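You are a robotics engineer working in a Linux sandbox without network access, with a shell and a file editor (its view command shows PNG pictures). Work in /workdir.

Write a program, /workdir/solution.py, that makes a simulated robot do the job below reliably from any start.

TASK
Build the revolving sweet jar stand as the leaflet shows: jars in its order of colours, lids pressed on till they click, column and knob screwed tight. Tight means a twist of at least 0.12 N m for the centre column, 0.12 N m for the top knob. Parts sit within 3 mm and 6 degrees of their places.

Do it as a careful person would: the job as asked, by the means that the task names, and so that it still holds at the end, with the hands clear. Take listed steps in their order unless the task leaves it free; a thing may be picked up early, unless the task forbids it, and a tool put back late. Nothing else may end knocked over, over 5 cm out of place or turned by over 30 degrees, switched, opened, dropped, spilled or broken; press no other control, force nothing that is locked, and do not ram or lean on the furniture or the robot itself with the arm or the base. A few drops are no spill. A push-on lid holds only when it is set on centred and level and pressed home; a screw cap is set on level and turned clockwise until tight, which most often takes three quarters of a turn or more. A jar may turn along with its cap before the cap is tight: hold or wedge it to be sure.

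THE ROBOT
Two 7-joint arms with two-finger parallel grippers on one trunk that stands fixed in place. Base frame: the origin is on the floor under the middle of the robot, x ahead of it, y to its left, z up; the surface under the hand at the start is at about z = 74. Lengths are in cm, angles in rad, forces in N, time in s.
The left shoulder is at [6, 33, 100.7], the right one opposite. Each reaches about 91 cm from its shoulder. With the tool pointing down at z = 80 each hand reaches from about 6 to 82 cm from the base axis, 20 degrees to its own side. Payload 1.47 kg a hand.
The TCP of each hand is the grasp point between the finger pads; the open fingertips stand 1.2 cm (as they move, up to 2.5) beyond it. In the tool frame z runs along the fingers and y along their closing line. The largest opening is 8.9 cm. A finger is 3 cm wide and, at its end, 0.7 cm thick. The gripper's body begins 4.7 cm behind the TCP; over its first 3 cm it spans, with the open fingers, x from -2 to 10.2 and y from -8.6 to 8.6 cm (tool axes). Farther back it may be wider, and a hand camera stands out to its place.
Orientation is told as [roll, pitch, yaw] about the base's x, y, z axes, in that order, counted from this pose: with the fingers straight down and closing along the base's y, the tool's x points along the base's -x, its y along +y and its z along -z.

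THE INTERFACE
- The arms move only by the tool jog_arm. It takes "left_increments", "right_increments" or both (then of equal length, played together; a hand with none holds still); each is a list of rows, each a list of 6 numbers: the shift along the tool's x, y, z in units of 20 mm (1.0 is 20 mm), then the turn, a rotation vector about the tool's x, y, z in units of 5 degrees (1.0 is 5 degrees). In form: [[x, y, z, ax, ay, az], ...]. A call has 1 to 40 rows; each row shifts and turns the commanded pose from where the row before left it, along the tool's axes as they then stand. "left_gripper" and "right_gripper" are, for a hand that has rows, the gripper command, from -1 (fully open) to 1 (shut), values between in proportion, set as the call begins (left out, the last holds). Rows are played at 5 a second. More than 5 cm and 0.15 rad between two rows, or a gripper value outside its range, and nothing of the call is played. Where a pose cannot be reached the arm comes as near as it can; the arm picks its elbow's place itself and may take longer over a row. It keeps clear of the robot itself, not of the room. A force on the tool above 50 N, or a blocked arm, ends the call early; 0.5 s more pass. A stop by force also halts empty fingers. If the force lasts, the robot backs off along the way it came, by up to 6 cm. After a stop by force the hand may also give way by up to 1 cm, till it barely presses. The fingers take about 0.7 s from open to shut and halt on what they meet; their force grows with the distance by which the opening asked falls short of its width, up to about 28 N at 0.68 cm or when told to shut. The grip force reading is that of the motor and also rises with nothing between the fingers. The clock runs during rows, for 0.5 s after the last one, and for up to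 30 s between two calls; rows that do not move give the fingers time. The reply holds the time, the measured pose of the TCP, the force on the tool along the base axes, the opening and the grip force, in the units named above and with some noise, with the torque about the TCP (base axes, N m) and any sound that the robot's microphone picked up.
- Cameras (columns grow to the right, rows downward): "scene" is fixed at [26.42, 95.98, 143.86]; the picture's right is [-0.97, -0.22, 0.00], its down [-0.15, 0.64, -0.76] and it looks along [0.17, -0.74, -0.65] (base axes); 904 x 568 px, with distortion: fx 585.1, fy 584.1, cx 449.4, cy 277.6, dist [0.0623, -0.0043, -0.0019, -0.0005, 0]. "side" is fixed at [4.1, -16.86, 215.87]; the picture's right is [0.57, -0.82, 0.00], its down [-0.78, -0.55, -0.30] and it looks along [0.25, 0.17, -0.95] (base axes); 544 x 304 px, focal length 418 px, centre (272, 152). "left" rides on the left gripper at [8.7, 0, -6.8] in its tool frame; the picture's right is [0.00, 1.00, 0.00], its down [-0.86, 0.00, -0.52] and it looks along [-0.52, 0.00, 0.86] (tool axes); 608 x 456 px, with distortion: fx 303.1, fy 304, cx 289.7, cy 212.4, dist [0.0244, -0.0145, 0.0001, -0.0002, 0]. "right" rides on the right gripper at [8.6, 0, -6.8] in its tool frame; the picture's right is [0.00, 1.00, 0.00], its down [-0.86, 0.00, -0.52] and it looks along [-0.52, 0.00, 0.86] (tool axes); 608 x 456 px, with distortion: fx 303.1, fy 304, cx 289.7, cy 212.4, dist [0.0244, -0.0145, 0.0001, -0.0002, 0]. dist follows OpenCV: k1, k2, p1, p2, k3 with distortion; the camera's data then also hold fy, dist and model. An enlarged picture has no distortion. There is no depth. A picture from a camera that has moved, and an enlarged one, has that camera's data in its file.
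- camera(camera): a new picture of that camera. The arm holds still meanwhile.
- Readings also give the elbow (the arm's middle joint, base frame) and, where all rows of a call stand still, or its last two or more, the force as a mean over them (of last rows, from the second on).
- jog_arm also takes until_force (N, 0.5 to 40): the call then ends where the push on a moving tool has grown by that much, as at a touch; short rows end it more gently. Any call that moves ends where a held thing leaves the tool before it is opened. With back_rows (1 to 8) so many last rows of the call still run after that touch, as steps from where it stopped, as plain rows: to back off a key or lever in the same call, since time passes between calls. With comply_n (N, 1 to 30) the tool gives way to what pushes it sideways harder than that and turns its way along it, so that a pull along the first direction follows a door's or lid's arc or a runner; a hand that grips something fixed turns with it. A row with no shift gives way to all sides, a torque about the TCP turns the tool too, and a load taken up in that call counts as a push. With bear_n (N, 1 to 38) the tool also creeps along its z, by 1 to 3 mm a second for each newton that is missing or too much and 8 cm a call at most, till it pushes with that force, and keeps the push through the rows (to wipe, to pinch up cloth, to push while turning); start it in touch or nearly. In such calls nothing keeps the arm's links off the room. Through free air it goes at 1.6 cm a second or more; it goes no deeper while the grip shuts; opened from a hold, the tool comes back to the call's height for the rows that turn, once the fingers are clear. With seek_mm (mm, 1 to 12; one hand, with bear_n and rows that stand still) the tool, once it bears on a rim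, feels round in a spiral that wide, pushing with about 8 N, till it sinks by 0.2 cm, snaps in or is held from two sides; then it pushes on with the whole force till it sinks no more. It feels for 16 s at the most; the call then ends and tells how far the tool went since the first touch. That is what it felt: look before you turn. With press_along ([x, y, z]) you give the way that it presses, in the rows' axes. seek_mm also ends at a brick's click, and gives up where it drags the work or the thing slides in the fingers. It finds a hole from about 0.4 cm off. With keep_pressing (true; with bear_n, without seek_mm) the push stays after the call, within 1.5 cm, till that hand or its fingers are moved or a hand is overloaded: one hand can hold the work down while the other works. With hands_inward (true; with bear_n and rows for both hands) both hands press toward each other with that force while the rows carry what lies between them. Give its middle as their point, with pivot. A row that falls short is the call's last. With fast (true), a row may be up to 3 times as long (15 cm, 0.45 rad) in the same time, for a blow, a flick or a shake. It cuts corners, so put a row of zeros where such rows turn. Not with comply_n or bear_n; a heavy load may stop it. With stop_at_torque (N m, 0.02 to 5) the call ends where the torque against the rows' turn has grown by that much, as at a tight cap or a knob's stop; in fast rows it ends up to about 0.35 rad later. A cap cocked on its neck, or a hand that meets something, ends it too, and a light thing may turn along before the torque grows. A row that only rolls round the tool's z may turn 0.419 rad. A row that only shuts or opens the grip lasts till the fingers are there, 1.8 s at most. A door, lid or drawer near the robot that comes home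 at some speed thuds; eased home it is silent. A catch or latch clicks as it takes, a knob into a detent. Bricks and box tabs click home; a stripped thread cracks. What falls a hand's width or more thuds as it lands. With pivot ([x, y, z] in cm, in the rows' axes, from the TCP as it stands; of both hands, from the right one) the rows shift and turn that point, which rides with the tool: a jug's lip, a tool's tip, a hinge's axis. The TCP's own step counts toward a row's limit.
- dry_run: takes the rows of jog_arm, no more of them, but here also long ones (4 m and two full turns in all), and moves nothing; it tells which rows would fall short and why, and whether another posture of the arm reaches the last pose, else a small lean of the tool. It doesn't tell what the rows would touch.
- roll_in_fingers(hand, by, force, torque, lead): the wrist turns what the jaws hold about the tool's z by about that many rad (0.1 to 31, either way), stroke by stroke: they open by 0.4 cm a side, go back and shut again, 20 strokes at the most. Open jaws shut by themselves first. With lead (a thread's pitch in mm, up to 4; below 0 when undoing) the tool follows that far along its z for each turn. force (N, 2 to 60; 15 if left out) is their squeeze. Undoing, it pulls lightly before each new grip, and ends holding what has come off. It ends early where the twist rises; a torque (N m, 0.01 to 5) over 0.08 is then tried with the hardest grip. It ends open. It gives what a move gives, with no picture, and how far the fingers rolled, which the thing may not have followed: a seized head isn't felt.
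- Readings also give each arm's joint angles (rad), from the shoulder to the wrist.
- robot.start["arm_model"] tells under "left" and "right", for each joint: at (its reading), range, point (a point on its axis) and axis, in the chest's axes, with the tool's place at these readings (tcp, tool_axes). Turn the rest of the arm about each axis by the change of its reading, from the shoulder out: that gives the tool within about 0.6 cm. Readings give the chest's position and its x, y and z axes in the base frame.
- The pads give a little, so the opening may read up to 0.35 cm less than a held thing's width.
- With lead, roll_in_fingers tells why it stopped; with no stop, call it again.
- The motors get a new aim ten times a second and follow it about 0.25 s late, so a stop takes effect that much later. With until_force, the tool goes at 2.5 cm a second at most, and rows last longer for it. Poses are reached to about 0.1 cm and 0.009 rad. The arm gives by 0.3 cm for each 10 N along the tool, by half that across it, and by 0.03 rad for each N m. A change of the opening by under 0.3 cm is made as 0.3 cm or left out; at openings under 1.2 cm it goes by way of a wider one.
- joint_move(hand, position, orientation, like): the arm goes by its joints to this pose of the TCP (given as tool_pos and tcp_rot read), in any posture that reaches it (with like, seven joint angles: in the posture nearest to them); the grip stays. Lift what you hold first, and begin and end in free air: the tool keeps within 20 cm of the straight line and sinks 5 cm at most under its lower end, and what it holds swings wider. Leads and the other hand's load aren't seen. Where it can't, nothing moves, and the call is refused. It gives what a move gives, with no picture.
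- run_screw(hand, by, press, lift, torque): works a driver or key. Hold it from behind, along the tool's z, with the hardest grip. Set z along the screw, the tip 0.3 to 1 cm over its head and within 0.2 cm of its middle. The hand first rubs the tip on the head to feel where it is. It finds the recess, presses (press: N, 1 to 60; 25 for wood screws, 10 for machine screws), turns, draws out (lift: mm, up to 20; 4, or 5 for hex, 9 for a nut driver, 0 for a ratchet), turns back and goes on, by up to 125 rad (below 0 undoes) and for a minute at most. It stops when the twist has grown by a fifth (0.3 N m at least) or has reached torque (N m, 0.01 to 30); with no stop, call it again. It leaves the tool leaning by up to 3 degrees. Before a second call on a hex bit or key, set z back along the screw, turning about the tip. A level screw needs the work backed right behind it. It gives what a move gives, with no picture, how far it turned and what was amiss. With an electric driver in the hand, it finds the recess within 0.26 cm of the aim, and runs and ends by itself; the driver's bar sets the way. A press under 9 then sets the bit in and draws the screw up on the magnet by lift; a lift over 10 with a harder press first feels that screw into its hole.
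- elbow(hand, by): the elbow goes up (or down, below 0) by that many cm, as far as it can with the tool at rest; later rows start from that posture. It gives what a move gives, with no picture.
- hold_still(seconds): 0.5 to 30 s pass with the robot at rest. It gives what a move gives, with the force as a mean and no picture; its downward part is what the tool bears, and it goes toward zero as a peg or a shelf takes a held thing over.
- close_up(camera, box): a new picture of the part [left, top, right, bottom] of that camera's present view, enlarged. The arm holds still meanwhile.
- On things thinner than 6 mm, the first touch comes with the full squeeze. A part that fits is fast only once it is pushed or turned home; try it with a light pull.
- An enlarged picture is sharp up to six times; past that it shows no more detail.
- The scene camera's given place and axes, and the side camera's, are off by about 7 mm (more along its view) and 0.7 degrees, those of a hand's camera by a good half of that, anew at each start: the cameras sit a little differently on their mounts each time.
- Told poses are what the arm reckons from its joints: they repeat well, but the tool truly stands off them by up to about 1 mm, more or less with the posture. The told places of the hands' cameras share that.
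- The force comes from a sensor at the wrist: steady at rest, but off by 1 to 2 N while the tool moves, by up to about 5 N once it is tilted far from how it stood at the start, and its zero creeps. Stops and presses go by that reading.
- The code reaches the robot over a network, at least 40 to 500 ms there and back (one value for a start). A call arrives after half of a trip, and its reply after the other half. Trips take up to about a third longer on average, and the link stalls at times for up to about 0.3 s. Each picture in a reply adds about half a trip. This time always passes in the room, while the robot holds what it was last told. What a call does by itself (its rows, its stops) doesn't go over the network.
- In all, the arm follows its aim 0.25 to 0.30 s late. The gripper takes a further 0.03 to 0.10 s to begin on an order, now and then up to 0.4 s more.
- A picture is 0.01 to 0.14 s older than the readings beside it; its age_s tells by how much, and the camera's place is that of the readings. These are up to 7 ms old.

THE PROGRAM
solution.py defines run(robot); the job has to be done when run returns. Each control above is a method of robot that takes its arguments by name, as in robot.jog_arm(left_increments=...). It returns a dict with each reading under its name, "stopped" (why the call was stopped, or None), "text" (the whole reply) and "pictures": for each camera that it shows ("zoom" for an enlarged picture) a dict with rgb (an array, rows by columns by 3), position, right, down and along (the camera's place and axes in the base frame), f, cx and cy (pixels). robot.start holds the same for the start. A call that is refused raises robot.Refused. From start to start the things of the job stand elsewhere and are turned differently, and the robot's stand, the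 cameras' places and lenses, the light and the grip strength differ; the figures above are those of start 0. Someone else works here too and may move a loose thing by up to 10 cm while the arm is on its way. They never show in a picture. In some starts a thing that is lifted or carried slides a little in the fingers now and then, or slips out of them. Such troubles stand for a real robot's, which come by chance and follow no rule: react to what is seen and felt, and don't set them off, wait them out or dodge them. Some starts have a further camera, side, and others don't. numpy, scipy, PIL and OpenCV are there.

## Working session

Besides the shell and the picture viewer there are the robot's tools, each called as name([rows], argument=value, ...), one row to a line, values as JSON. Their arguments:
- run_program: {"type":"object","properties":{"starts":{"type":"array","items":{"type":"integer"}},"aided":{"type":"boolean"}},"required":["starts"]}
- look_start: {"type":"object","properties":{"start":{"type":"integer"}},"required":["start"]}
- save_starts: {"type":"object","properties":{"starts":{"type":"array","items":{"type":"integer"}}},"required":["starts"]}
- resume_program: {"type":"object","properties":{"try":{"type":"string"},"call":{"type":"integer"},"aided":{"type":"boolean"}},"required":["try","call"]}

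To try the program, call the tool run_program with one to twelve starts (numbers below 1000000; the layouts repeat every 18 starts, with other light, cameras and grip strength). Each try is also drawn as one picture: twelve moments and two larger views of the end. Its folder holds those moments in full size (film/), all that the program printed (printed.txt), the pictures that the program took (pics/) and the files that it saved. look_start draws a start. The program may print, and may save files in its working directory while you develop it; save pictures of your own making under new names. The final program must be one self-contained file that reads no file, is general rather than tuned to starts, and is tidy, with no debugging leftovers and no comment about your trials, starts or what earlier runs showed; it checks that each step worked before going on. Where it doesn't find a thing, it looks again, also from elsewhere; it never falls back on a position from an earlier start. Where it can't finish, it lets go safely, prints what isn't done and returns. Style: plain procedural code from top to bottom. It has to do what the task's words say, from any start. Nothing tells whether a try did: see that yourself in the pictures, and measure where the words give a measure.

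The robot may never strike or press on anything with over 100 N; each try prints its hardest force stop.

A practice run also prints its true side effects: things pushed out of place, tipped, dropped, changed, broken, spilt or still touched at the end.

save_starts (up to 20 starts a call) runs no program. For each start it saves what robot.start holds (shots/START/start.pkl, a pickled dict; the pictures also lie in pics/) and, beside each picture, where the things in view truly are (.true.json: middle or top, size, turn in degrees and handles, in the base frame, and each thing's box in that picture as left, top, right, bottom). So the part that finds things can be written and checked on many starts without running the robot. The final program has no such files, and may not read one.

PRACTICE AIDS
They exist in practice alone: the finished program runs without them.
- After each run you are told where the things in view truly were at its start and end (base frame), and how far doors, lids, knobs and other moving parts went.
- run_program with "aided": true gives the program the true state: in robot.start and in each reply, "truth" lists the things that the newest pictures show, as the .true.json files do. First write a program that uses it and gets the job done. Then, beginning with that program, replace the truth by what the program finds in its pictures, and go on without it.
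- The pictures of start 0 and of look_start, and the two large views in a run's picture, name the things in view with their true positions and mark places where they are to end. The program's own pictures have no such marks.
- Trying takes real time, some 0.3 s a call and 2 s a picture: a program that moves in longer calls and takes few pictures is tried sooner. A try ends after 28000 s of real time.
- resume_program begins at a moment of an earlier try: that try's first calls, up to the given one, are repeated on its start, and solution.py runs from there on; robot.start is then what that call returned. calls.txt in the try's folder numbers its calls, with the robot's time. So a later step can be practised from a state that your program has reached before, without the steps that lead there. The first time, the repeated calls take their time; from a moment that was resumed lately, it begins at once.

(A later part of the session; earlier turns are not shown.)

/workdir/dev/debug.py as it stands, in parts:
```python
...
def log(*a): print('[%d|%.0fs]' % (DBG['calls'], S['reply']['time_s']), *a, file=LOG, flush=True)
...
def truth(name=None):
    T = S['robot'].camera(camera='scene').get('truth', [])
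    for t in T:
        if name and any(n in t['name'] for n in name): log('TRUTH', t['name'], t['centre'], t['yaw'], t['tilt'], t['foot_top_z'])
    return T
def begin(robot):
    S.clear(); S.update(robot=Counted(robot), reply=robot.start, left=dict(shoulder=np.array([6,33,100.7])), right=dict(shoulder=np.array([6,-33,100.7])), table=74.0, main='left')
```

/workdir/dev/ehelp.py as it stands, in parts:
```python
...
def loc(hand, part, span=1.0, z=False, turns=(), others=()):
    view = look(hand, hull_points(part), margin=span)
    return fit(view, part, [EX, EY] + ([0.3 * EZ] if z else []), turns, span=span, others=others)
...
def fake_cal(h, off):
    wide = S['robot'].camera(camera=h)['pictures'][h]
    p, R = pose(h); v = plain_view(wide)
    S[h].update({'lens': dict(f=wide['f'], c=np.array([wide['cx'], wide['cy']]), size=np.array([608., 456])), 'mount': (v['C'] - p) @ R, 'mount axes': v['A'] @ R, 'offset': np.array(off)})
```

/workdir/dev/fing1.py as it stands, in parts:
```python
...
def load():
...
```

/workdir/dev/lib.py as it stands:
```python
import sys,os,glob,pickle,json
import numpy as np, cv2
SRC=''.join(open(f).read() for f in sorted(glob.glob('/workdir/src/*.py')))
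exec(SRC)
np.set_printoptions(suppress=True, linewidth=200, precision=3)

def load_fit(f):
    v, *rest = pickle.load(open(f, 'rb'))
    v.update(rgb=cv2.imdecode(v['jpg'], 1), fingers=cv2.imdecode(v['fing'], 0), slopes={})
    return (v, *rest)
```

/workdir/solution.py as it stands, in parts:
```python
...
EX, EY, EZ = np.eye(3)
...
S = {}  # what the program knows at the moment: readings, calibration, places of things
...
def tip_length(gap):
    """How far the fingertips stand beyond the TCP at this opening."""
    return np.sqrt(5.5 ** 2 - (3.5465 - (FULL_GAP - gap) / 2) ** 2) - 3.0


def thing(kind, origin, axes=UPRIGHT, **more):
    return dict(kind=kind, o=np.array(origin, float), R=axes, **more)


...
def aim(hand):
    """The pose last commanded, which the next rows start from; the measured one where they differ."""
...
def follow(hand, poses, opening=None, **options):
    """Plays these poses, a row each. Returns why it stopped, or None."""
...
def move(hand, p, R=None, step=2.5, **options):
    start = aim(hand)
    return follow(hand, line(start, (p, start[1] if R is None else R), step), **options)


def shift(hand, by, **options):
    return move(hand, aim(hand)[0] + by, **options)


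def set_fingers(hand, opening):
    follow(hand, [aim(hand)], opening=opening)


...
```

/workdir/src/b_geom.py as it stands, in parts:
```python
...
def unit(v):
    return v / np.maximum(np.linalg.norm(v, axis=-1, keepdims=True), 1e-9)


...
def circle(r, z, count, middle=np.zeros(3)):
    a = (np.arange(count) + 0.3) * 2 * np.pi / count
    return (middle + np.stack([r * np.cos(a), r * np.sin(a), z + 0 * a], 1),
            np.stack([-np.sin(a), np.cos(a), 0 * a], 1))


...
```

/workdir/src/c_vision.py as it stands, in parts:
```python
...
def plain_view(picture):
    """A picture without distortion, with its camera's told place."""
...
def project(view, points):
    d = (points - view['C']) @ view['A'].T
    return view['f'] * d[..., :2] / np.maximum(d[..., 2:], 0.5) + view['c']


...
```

View /workdir/v/s.jpg

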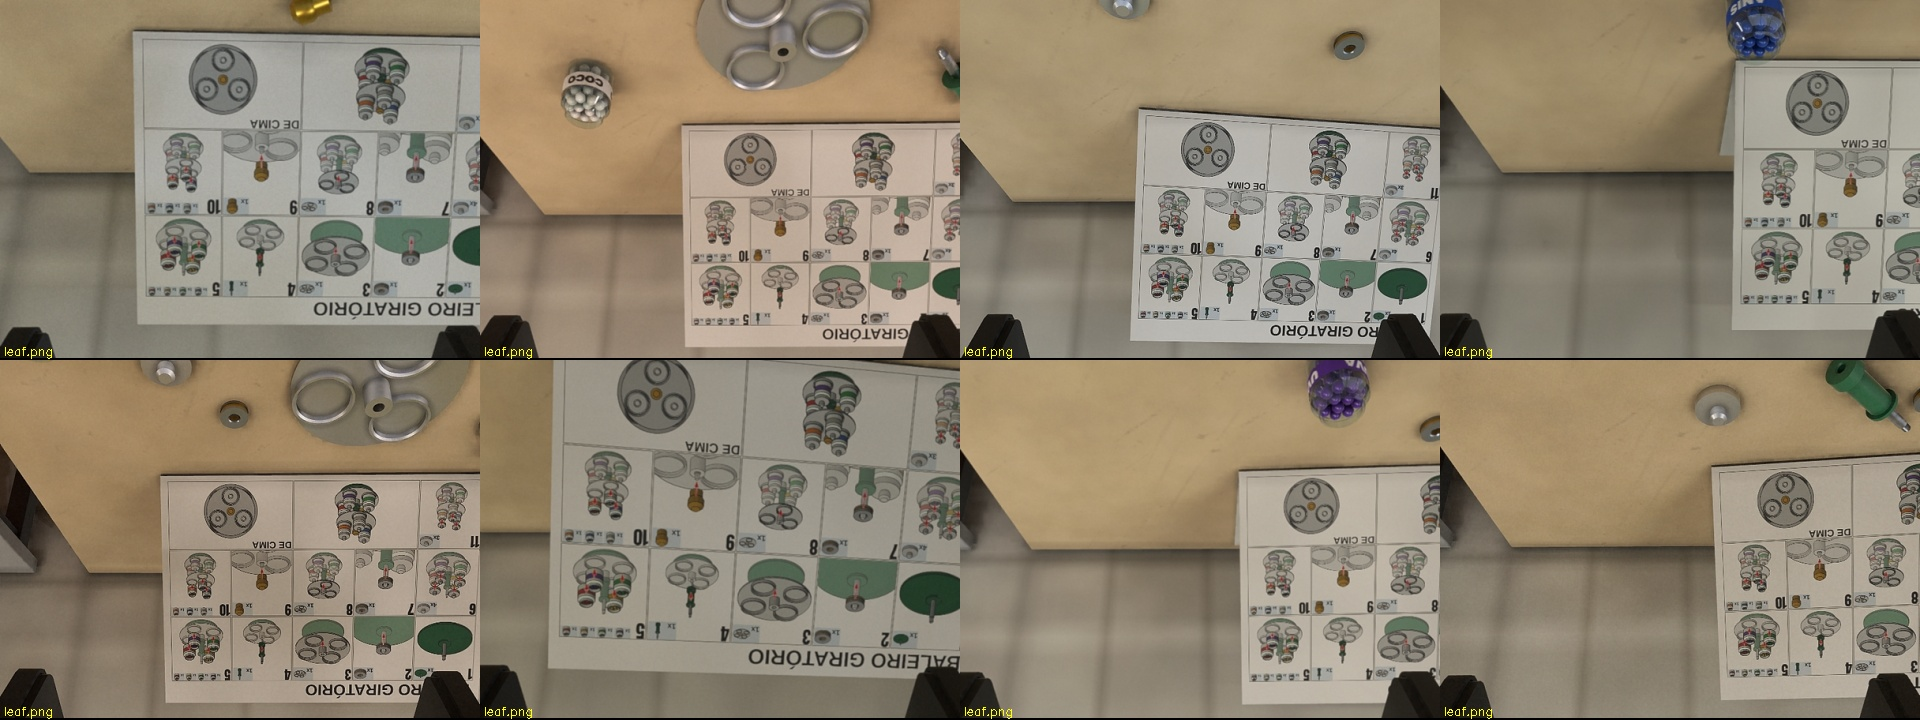

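View /workdir/v/s2.jpg

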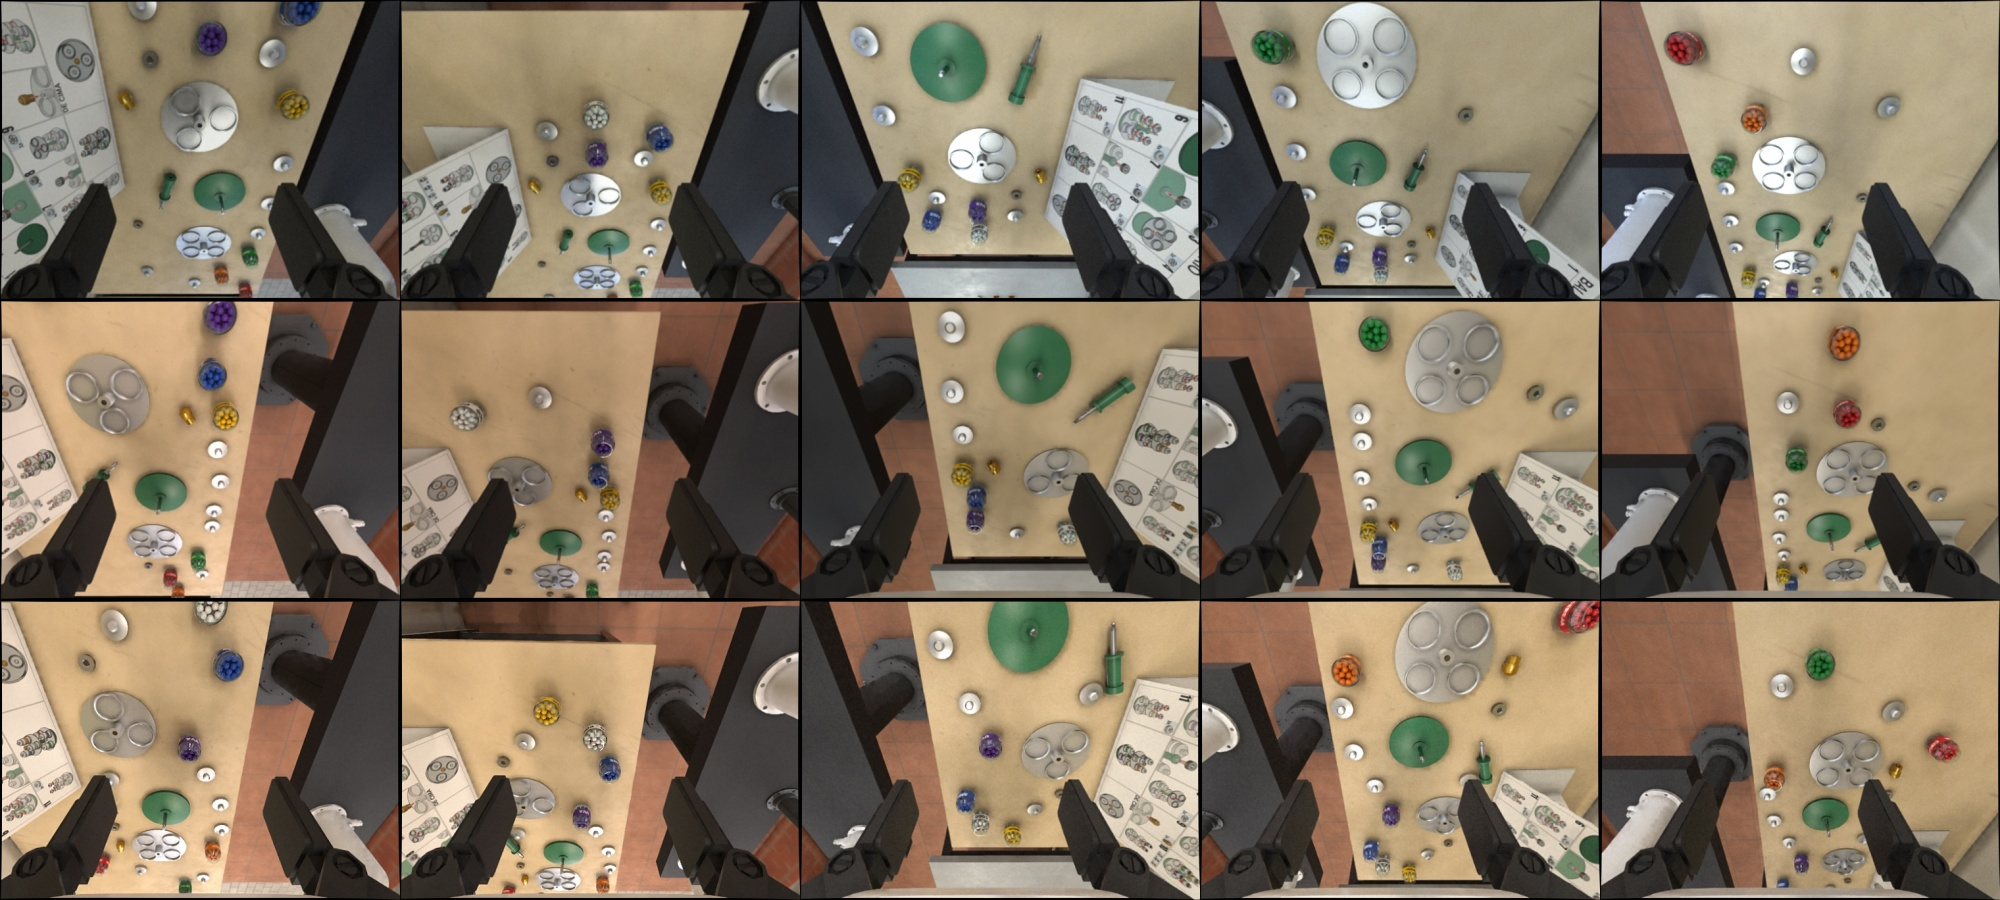

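```bash
cd /workdir && ls runs/015_start1/pics | head -8; python3 - <<'EOF'
exec(open('dev/lib.py').read())
rows=[]
ref=None
sift=cv2.SIFT_create()
for s in (6,1,2,3,4,5,8,9):
    im=cv2.imread(f'runs/015_start{s}/leaf.png'); k,d=sift.detectAndCompute(im,None)
    if ref is None: ref=(im,k,d); H=np.eye(3)
    else:
        m=[a for a,b in cv2.BFMatcher().knnMatch(d,ref[2],2) if a.distance<.8*b.distance]
        H,_=cv2.findHomography(np.float32([k[a.queryIdx].pt for a in m]),np.float32([ref[1][a.trainIdx].pt for a in m]),cv2.RANSAC,3)
    w=cv2.warpPerspective(im,np.diag([2,2,1])@H,(1216,908),flags=cv2.INTER_CUBIC)
    rows.append(cv2.rotate(w[200:740,190:420],cv2.ROTATE_180))
top=np.hstack(rows)
# leaflet plane from two survey views
for s in (1,2,5,6):
    V=pickle.load(open(f'runs/015_start{s}/survey.pkl','rb'))['views']
    f=sorted(glob.glob(f'runs/015_start{s}/pics/*right.png'))[0]; j=json.load(open(f[:-3]+'json')); j['rgb']=cv2.imread(f)[...,::-1]
    a=plain_view(j); P=[]
    for b in (V[0],V[2]):
        ka,da=sift.detectAndCompute(cv2.resize(a['rgb'],None,fx=2,fy=2),None); kb,db=sift.detectAndCompute(cv2.resize(b['rgb'],None,fx=2,fy=2),None)
        for m,n in cv2.BFMatcher().knnMatch(da,db,2):
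            if m.distance>.75*n.distance: continue
            ra=unit(np.r_[(np.array(ka[m.queryIdx].pt)/2-a['c'])/a['f'],1]@a['A']); rb=unit(np.r_[(np.array(kb[m.trainIdx].pt)/2-b['c'])/b['f'],1]@b['A'])
            t,res,*_=np.linalg.lstsq(np.c_[ra,-rb],b['C']-a['C'],rcond=None); X=a['C']+t[0]*ra
            if len(res) and res[0]<.5 and 77<X[2]<105 and X[0]>60: P.append(X)
    P=np.array(P)
    if len(P)>5:
        x=least_squares(lambda q:P[:,0]-q[0]-q[1]*(P[:,2]-74)-q[2]*P[:,1],[70,.5,0],loss='cauchy',f_scale=.3).x
        print(s,len(P),x,P.min(0),P.max(0))
cv2.imwrite('v/s.jpg',top)
EOF
```

```text
000_left.json
000_left.png
000_right.json
000_right.png
000_scene.json
000_scene.png
000_side.json
000_side.png
1 110 [66.021  0.538  0.037] [ 67.562 -14.563  77.648] [78.318  8.417 96.553]
2 38 [79.882  0.592 -0.011] [ 66.639 -24.74   77.043] [86.965 21.922 94.377]
5 100 [78.387  0.592 -0.009] [ 79.252 -16.588  77.148] [87.271  8.273 89.115]
6 130 [62.091  0.549  0.11 ] [ 61.887 -18.546  77.222] [74.467  9.305 95.231]
```

View /workdir/v/s.jpg

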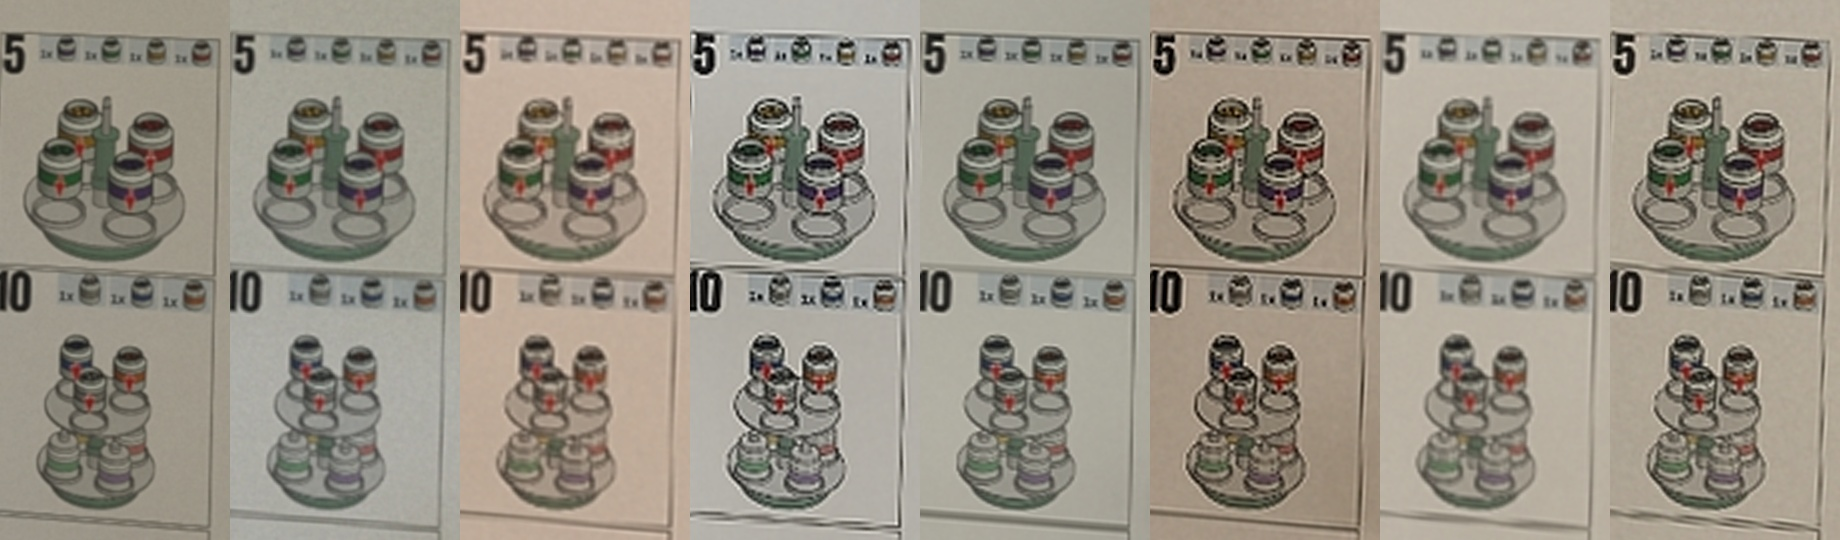

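```bash
cd /workdir && cat >> dev/lib.py <<'EOF'
def layout(s):
    import re
    txt=open('/workdir/layouts.txt').read().split('== ')[1:][s%18]; out=[]
    for l in txt.split('\n')[1:]:
        m=re.match(r'\s+([a-z ]+) \[([^\]]*)\] \[[^\]]*\] (\S+) (\S+)',l)
        if m: out.append((m[1],np.array(eval('['+m[2]+']')),float(m[3]),float(m[4])))
    return out
EOF
python3 - <<'EOF'
exec(open('dev/lib.py').read())
import matplotlib
st={}
for s in (1,2,3,4,5,6,8,9):
    V=pickle.load(open(f'runs/015_start{s}/survey.pkl','rb'))['views']
    for v in V:
        lg=np.log(v['rgb'].astype(np.float32)+8)
        G=np.array([(x,y,74) for x in range(40,66) for y in range(-35,75)],float)
        px=np.round(project(v,G)).astype(int); k=((px>5)&(px<[600,450])).all(1)&((G-v['C'])@v['A'][2]>5); px=px[k]; px=px[v['fingers'][px[:,1],px[:,0]]==0]
        smp=lg[px[:,1],px[:,0]]; t=np.median(smp,0)
        l=lg-t; F=np.dstack([l.mean(2),l[...,0]-l[...,1],l[...,1]-l[...,2]])
        st.setdefault('table',[]).append([np.exp(t).mean()/100,t[0]-t[1],t[1]-t[2],0,0,0])
        for n,c,yaw,tilt in layout(s):
            if np.hypot(*(c-v['C'])[:2])>32: continue
            r,z={'jar lid':(1.7,1),'thrust bearing':(1.1,1),'jar stand foot':(5,1.2),'large jar carrier':(6,.4),'small jar carrier':(6,.4),'top knob':(.6,1.4),'centre column':(.6,1.6)}.get(n,(1.3,3.6))
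            P=circle(r,0,30)[0]+[c[0],c[1],74+z]; px=np.round(project(v,P)).astype(int)
            if not ((px>5)&(px<[600,450])).all() or v['fingers'][px[:,1],px[:,0]].any(): continue
            f=F[px[:,1],px[:,0]]; st.setdefault(n,[]).append(np.r_[np.median(f,0),f.std(0)])
for n,x in st.items():
    x=np.array(x); print('%-20s'%n,len(x),'min',x.min(0)[:3].round(2),'med',np.median(x,0).round(2),'max',x.max(0)[:3].round(2))
EOF
```

```text
Traceback (most recent call last):
  File "<stdin>", line 2, in <module>
ModuleNotFoundError: No module named 'matplotlib'
```

```bash
cd /workdir && cat > dev/colstat.py <<'EOF'
exec(open('dev/lib.py').read())
st={}
for s in (1,2,3,4,5,6,8,9):
    V=pickle.load(open(f'runs/015_start{s}/survey.pkl','rb'))['views']
    for v in V:
        lg=np.log(v['rgb'].astype(np.float32)+8)
        G=np.array([(x,y,74) for x in range(40,66) for y in range(-35,75)],float)
        px=np.round(project(v,G)).astype(int); k=((px>5)&(px<[600,450])).all(1)&((G-v['C'])@v['A'][2]>5); px=px[k]; px=px[v['fingers'][px[:,1],px[:,0]]==0]
        smp=lg[px[:,1],px[:,0]]; t=np.median(smp,0)
        l=lg-t; F=np.dstack([l.mean(2),l[...,0]-l[...,1],l[...,1]-l[...,2]])
        st.setdefault('table',[]).append([np.exp(t).mean()/100,t[0]-t[1],t[1]-t[2],0,0,0])
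        for n,c,yaw,tilt in layout(s):
            if np.hypot(*(c-v['C'])[:2])>32: continue
            r,z={'jar lid':(1.7,1),'thrust bearing':(1.1,1),'jar stand foot':(5,1.2),'large jar carrier':(6,.4),'small jar carrier':(6,.4),'top knob':(.6,1.4),'centre column':(.6,1.6)}.get(n,(1.3,3.6))
            P=circle(r,0,30)[0]+[c[0],c[1],74+z]; px=np.round(project(v,P)).astype(int)
            if not ((px>5)&(px<[600,450])).all() or v['fingers'][px[:,1],px[:,0]].any(): continue
            f=F[px[:,1],px[:,0]]; st.setdefault(n,[]).append(np.r_[np.median(f,0),f.std(0)])
for n,x in st.items():
    x=np.array(x); print('%-20s'%n,len(x),'min',x.min(0)[:3].round(2),'med',np.median(x,0).round(2),'max',x.max(0)[:3].round(2))
EOF
python3 dev/colstat.py
```

```text
table                40 min [1.28 0.06 0.17] med [1.57 0.11 0.23 0.   0.   0.  ] max [1.95 0.18 0.27]
purple sweet jar     12 min [-1.06  0.06 -1.03] med [-0.7   0.11 -0.65  0.36  0.14  0.25] max [-0.52  0.36 -0.58]
small jar carrier    13 min [-0.15 -0.12 -0.25] med [ 0.2  -0.09 -0.19  0.18  0.01  0.02] max [ 0.56 -0.07 -0.12]
thrust bearing       18 min [-0.58 -0.11 -0.25] med [-0.32 -0.06 -0.08  0.03  0.01  0.02] max [ 0.57 -0.02  0.08]
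top knob             11 min [-0.72  0.11  0.59] med [-0.47  0.14  0.79  0.3   0.06  0.2 ] max [-0.36  0.18  0.94]
yellow sweet jar     9 min [-0.55  0.05  0.52] med [-0.5   0.07  0.64  0.33  0.06  0.44] max [-0.31  0.1   0.75]
blue sweet jar       11 min [-1.06 -0.53 -0.86] med [-0.73 -0.31 -0.7   0.39  0.14  0.16] max [-0.6  -0.22 -0.48]
white sweet jar      10 min [-0.12 -0.13 -0.17] med [-0.03 -0.1  -0.14  0.31  0.02  0.03] max [ 0.17 -0.07 -0.12]
centre column        10 min [-0.76 -0.65  0.03] med [-0.61 -0.55  0.08  0.14  0.07  0.05] max [-0.48 -0.5   0.11]
jar stand foot       11 min [-0.55 -0.59  0.04] med [-0.49 -0.57  0.06  0.12  0.09  0.05] max [-0.45 -0.54  0.1 ]
green sweet jar      9 min [-1.05 -1.1   0.25] med [-0.75 -0.65  0.26  0.38  0.3   0.19] max [-0.66 -0.59  0.51]
jar lid              15 min [-0.16 -0.12 -0.23] med [ 0.3  -0.1  -0.21  0.17  0.01  0.02] max [ 0.42 -0.09 -0.12]
large jar carrier    8 min [-0.02 -0.11 -0.23] med [ 0.3  -0.1  -0.2   0.13  0.01  0.02] max [ 0.51 -0.08 -0.16]
orange sweet jar     8 min [-0.66  0.39  0.21] med [-0.52  0.44  0.4   0.3   0.13  0.29] max [-0.48  0.55  0.72]
red sweet jar        8 min [-0.84  0.51 -0.23] med [-0.69  0.7  -0.2   0.39  0.37  0.06] max [-0.33  1.1  -0.15]
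```

```bash
cd /workdir && cat > dev/e11.py <<'EOF'
def run(robot):
    begin(robot)
    h = 'left'
    fake_cal(h, [0.46463, 0.28242, -0.50131, 0.01155, 0.01029, -0.00408])
    set_fingers(h, 0)
    top = np.array([51.7, 20.45, 85.8])
    move(h, top + EZ * (tip_length(0) + 1.0))
    move(h, top + EZ * (tip_length(0) - 1.0), step=.2, until_force=3)
    for f in (12, 18, 24, 30, 36):
        follow(h, [aim(h)] * 8, bear_n=f)
        log([ (k, v) for k, v in S['reply'].items() if not k.startswith(('left_', 'right_', 'chest', 'text', 'truth'))])
        truth(['lid', 'red'])
    shift(h, 5 * EZ, opening=5)
    loc(h, thing('lid', top - 2.7 * EZ), z=True, span=.5)
    truth(['lid', 'red', 'large', 'foot'])
EOF
cat src/*.py dev/debug.py dev/ehelp.py dev/e11.py > solution.py
```

```text
(no output)
```

resume_program(try="013_start0", call=152, aided=true)

```text
start 0: the program ran to its end; ended at 260 s after 17 calls; force stops 0; side effects: none; picture: runs/016_start0/film.png
truly, at the start (base frame, cm): jar stand foot middle [46.5, 16.5, 77.8], turned -102.0 degrees; thrust bearing middle [66.9, 23.0, 74.5], turned -74.0 degrees; large jar carrier middle [47.5, 39.1, 75.5], turned -96.0 degrees; red sweet jar middle [50.2, 61.9, 77.1], turned 146.0 degrees; yellow sweet jar middle [42.4, -10.6, 77.1], turned -84.0 degrees; green sweet jar middle [41.3, 55.4, 77.1], turned 166.0 degrees; purple sweet jar middle [30.4, -32.6, 77.1], turned 35.0 degrees; thrust bearing middle [44.5, 2.7, 74.5], turned 79.0 degrees; small jar carrier middle [56.5, -10.9, 75.5], turned 96.0 degrees; orange sweet jar middle [30.7, 37.8, 77.1], turned -112.0 degrees; blue sweet jar middle [53.7, -29.5, 77.1], turned -105.0 degrees; white sweet jar middle [30.1, -12.9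, 77.1], turned -152.0 degrees; centre column middle [58.3, 21.0, 80.3], turned -90.0 degrees; top knob middle [60.6, 13.3, 75.3], turned -28.0 degrees; jar lid middle [66.2, 32.1, 75.3], turned -67.0 degrees; jar lid middle [32.5, 21.7, 75.3], turned 115.0 degrees
truly, at the end (base frame, cm): jar stand foot middle [46.5, 16.5, 77.8], turned -102.0 degrees; thrust bearing middle [66.9, 23.0, 74.5], turned -74.0 degrees; large jar carrier middle [46.5, 16.5, 79.0], turned -101.0 degrees; red sweet jar middle [51.6, 20.1, 80.7], turned 139.0 degrees; yellow sweet jar middle [42.4, -10.6, 77.1], turned -84.0 degrees; green sweet jar middle [41.3, 55.4, 77.1], turned 166.0 degrees; purple sweet jar middle [30.4, -32.6, 77.1], turned 35.0 degrees; small jar carrier middle [56.5, -10.9, 75.5], turned 96.0 degrees; orange sweet jar middle [30.7, 37.8, 77.1], turned -112.0 degrees; blue sweet jar middle [53.7, -29.5, 77.1], turned -105.0 degrees; white sweet jar middle [30.1, -12.9, 77.1], turned -152.0 degrees; centre column middle [46.5, 16.5, 86.9], turned -90.0 degrees; top knob middle [60.6, 13.3, 75.3], turned -28.0 degrees; jar lid middle [51.7, 20.3, 84.3], turned -34.0 degrees; jar lid middle [32.5, 21.7, 75.3], turned 115.0 degrees; jar lid middle [32.7, -4.6, 75.3], turned -63.0 degrees
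```

```bash
cd /workdir && cut -c1-330 runs/016_start0/log.txt | grep -v "lid .3" | sed 's/ q7 [-0-9.]* el [0-9]*//'
```

```text
[2|242s] jog_ l 1 {'left_gripper': 1.0} [51.75, 20.87, 91.94] [0.007, 0.002, -2.454] F [-0.1, -0.4, 0.0] T [0.04, -0.02, -0.02] gap 0.0 21.1 
[3|243s] jog_ l 2  [51.72, 20.44, 89.19] [0.007, 0.002, -2.455] F [-0.3, -0.7, 0.4] T [0.09, -0.04, -0.02] gap 0.0 21.0 
[4|246s] jog_ l 10 {'until_force': 3} [51.78, 20.44, 88.08] [0.007, 0.002, -2.454] F [0.2, -0.6, 0.6] T [0.08, 0.02, -0.02] gap 0.0 20.6 ["stopped in row 8 (left hand): the force on the tool changed by as much as was asked; the commanded pose now lies on the row's line, as far along as the tool got"]
[5|248s] jog_ l 8 {'bear_n': 12} [51.97, 20.35, 88.04] [0.014, 0.006, -2.456] F [-1.3, -1.1, 12.5] T [0.06, 0.11, -0.01] gap 0.0 20.6 
[5|248s] [('stopped', None), ('time_s', 247.8), ("left joints allow a turn about the tool's z of", [4.014, -2.094]), ('pictures', {})]
[6|248s] TRUTH red sweet jar [51.6, 20.2, 80.6] 142.0 3 [77.4, 83.9]
[6|248s] TRUTH jar lid [51.8, 20.2, 84.3] -35.0 3 [82.9, 85.8]
[7|250s] jog_ l 8 {'bear_n': 18} [52.04, 20.25, 88.02] [0.017, 0.005, -2.456] F [-1.9, -0.6, 17.3] T [0.06, 0.14, -0.02] gap 0.0 21.0 
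[7|250s] [('stopped', None), ('time_s', 250.2), ("left joints allow a turn about the tool's z of", [4.014, -2.094]), ('pictures', {})]
[8|250s] TRUTH red sweet jar [51.7, 20.0, 80.6] 141.0 3 [77.3, 83.9]
[8|250s] TRUTH jar lid [51.9, 20.1, 84.3] -35.0 3 [82.9, 85.8]
[9|253s] jog_ l 8 {'bear_n': 24} [52.15, 20.17, 87.99] [0.021, 0.005, -2.461] F [-4.0, -1.8, 23.6] T [0.0, 0.22, -0.03] gap 0.0 21.1 
[9|253s] [('stopped', None), ('time_s', 252.7), ("left joints allow a turn about the tool's z of", [4.014, -2.094]), ('pictures', {})]
[10|253s] TRUTH red sweet jar [51.8, 19.9, 80.6] 140.0 3 [77.3, 83.9]
[10|253s] TRUTH jar lid [52.0, 20.1, 84.3] -36.0 3 [82.8, 85.8]
[11|255s] jog_ l 8 {'bear_n': 30} [52.22, 20.03, 87.89] [0.024, 0.005, -2.462] F [-6.4, -2.0, 30.3] T [-0.06, 0.29, -0.08] gap 0.0 21.1 ['heard: snap']
[11|255s] [('stopped', None), ('time_s', 255.1), ("left joints allow a turn about the tool's z of", [4.014, -2.094]), ('heard', 'snap'), ('pictures', {})]
[12|255s] TRUTH red sweet jar [51.9, 19.8, 80.6] 139.0 4 [77.3, 83.9]
[12|255s] TRUTH jar lid [52.1, 19.9, 84.2] -36.0 4 [82.7, 85.7]
[13|258s] jog_ l 8 {'bear_n': 36} [52.29, 19.92, 87.88] [0.028, 0.007, -2.464] F [-7.3, -2.1, 35.9] T [-0.08, 0.29, -0.08] gap 0.0 22.2 
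[13|258s] [('stopped', None), ('time_s', 257.6), ("left joints allow a turn about the tool's z of", [4.014, -2.094]), ('pictures', {})]
[14|258s] TRUTH red sweet jar [52.0, 19.7, 80.6] 137.0 4 [77.3, 83.9]
[14|258s] TRUTH jar lid [52.2, 19.8, 84.2] -36.0 4 [82.7, 85.7]
[15|259s] jog_ l 2 {'left_gripper': -0.12612612612612595} [51.86, 20.37, 90.68] [0.009, 0.004, -2.459] F [-0.4, -0.7, 0.1] T [0.08, -0.06, -0.02] gap 5.04 0.1 
[16|259s] fit f001_c16_lid o [51.79 20.36 83.03] d [ 0.09 -0.09 -0.07] axis [0. 0. 1.] yaw 0.0 score 0.59
[17|259s] TRUTH jar stand foot [46.5, 16.5, 77.8] -102.0 0 [74.0, 81.6]
[17|259s] TRUTH large jar carrier [46.5, 16.5, 79.0] -101.0 3 [76.9, 81.1]
[17|259s] TRUTH red sweet jar [51.6, 20.1, 80.7] 139.0 3 [77.4, 83.9]
[17|259s] TRUTH jar lid [51.7, 20.3, 84.3] -34.0 3 [82.9, 85.7]
```

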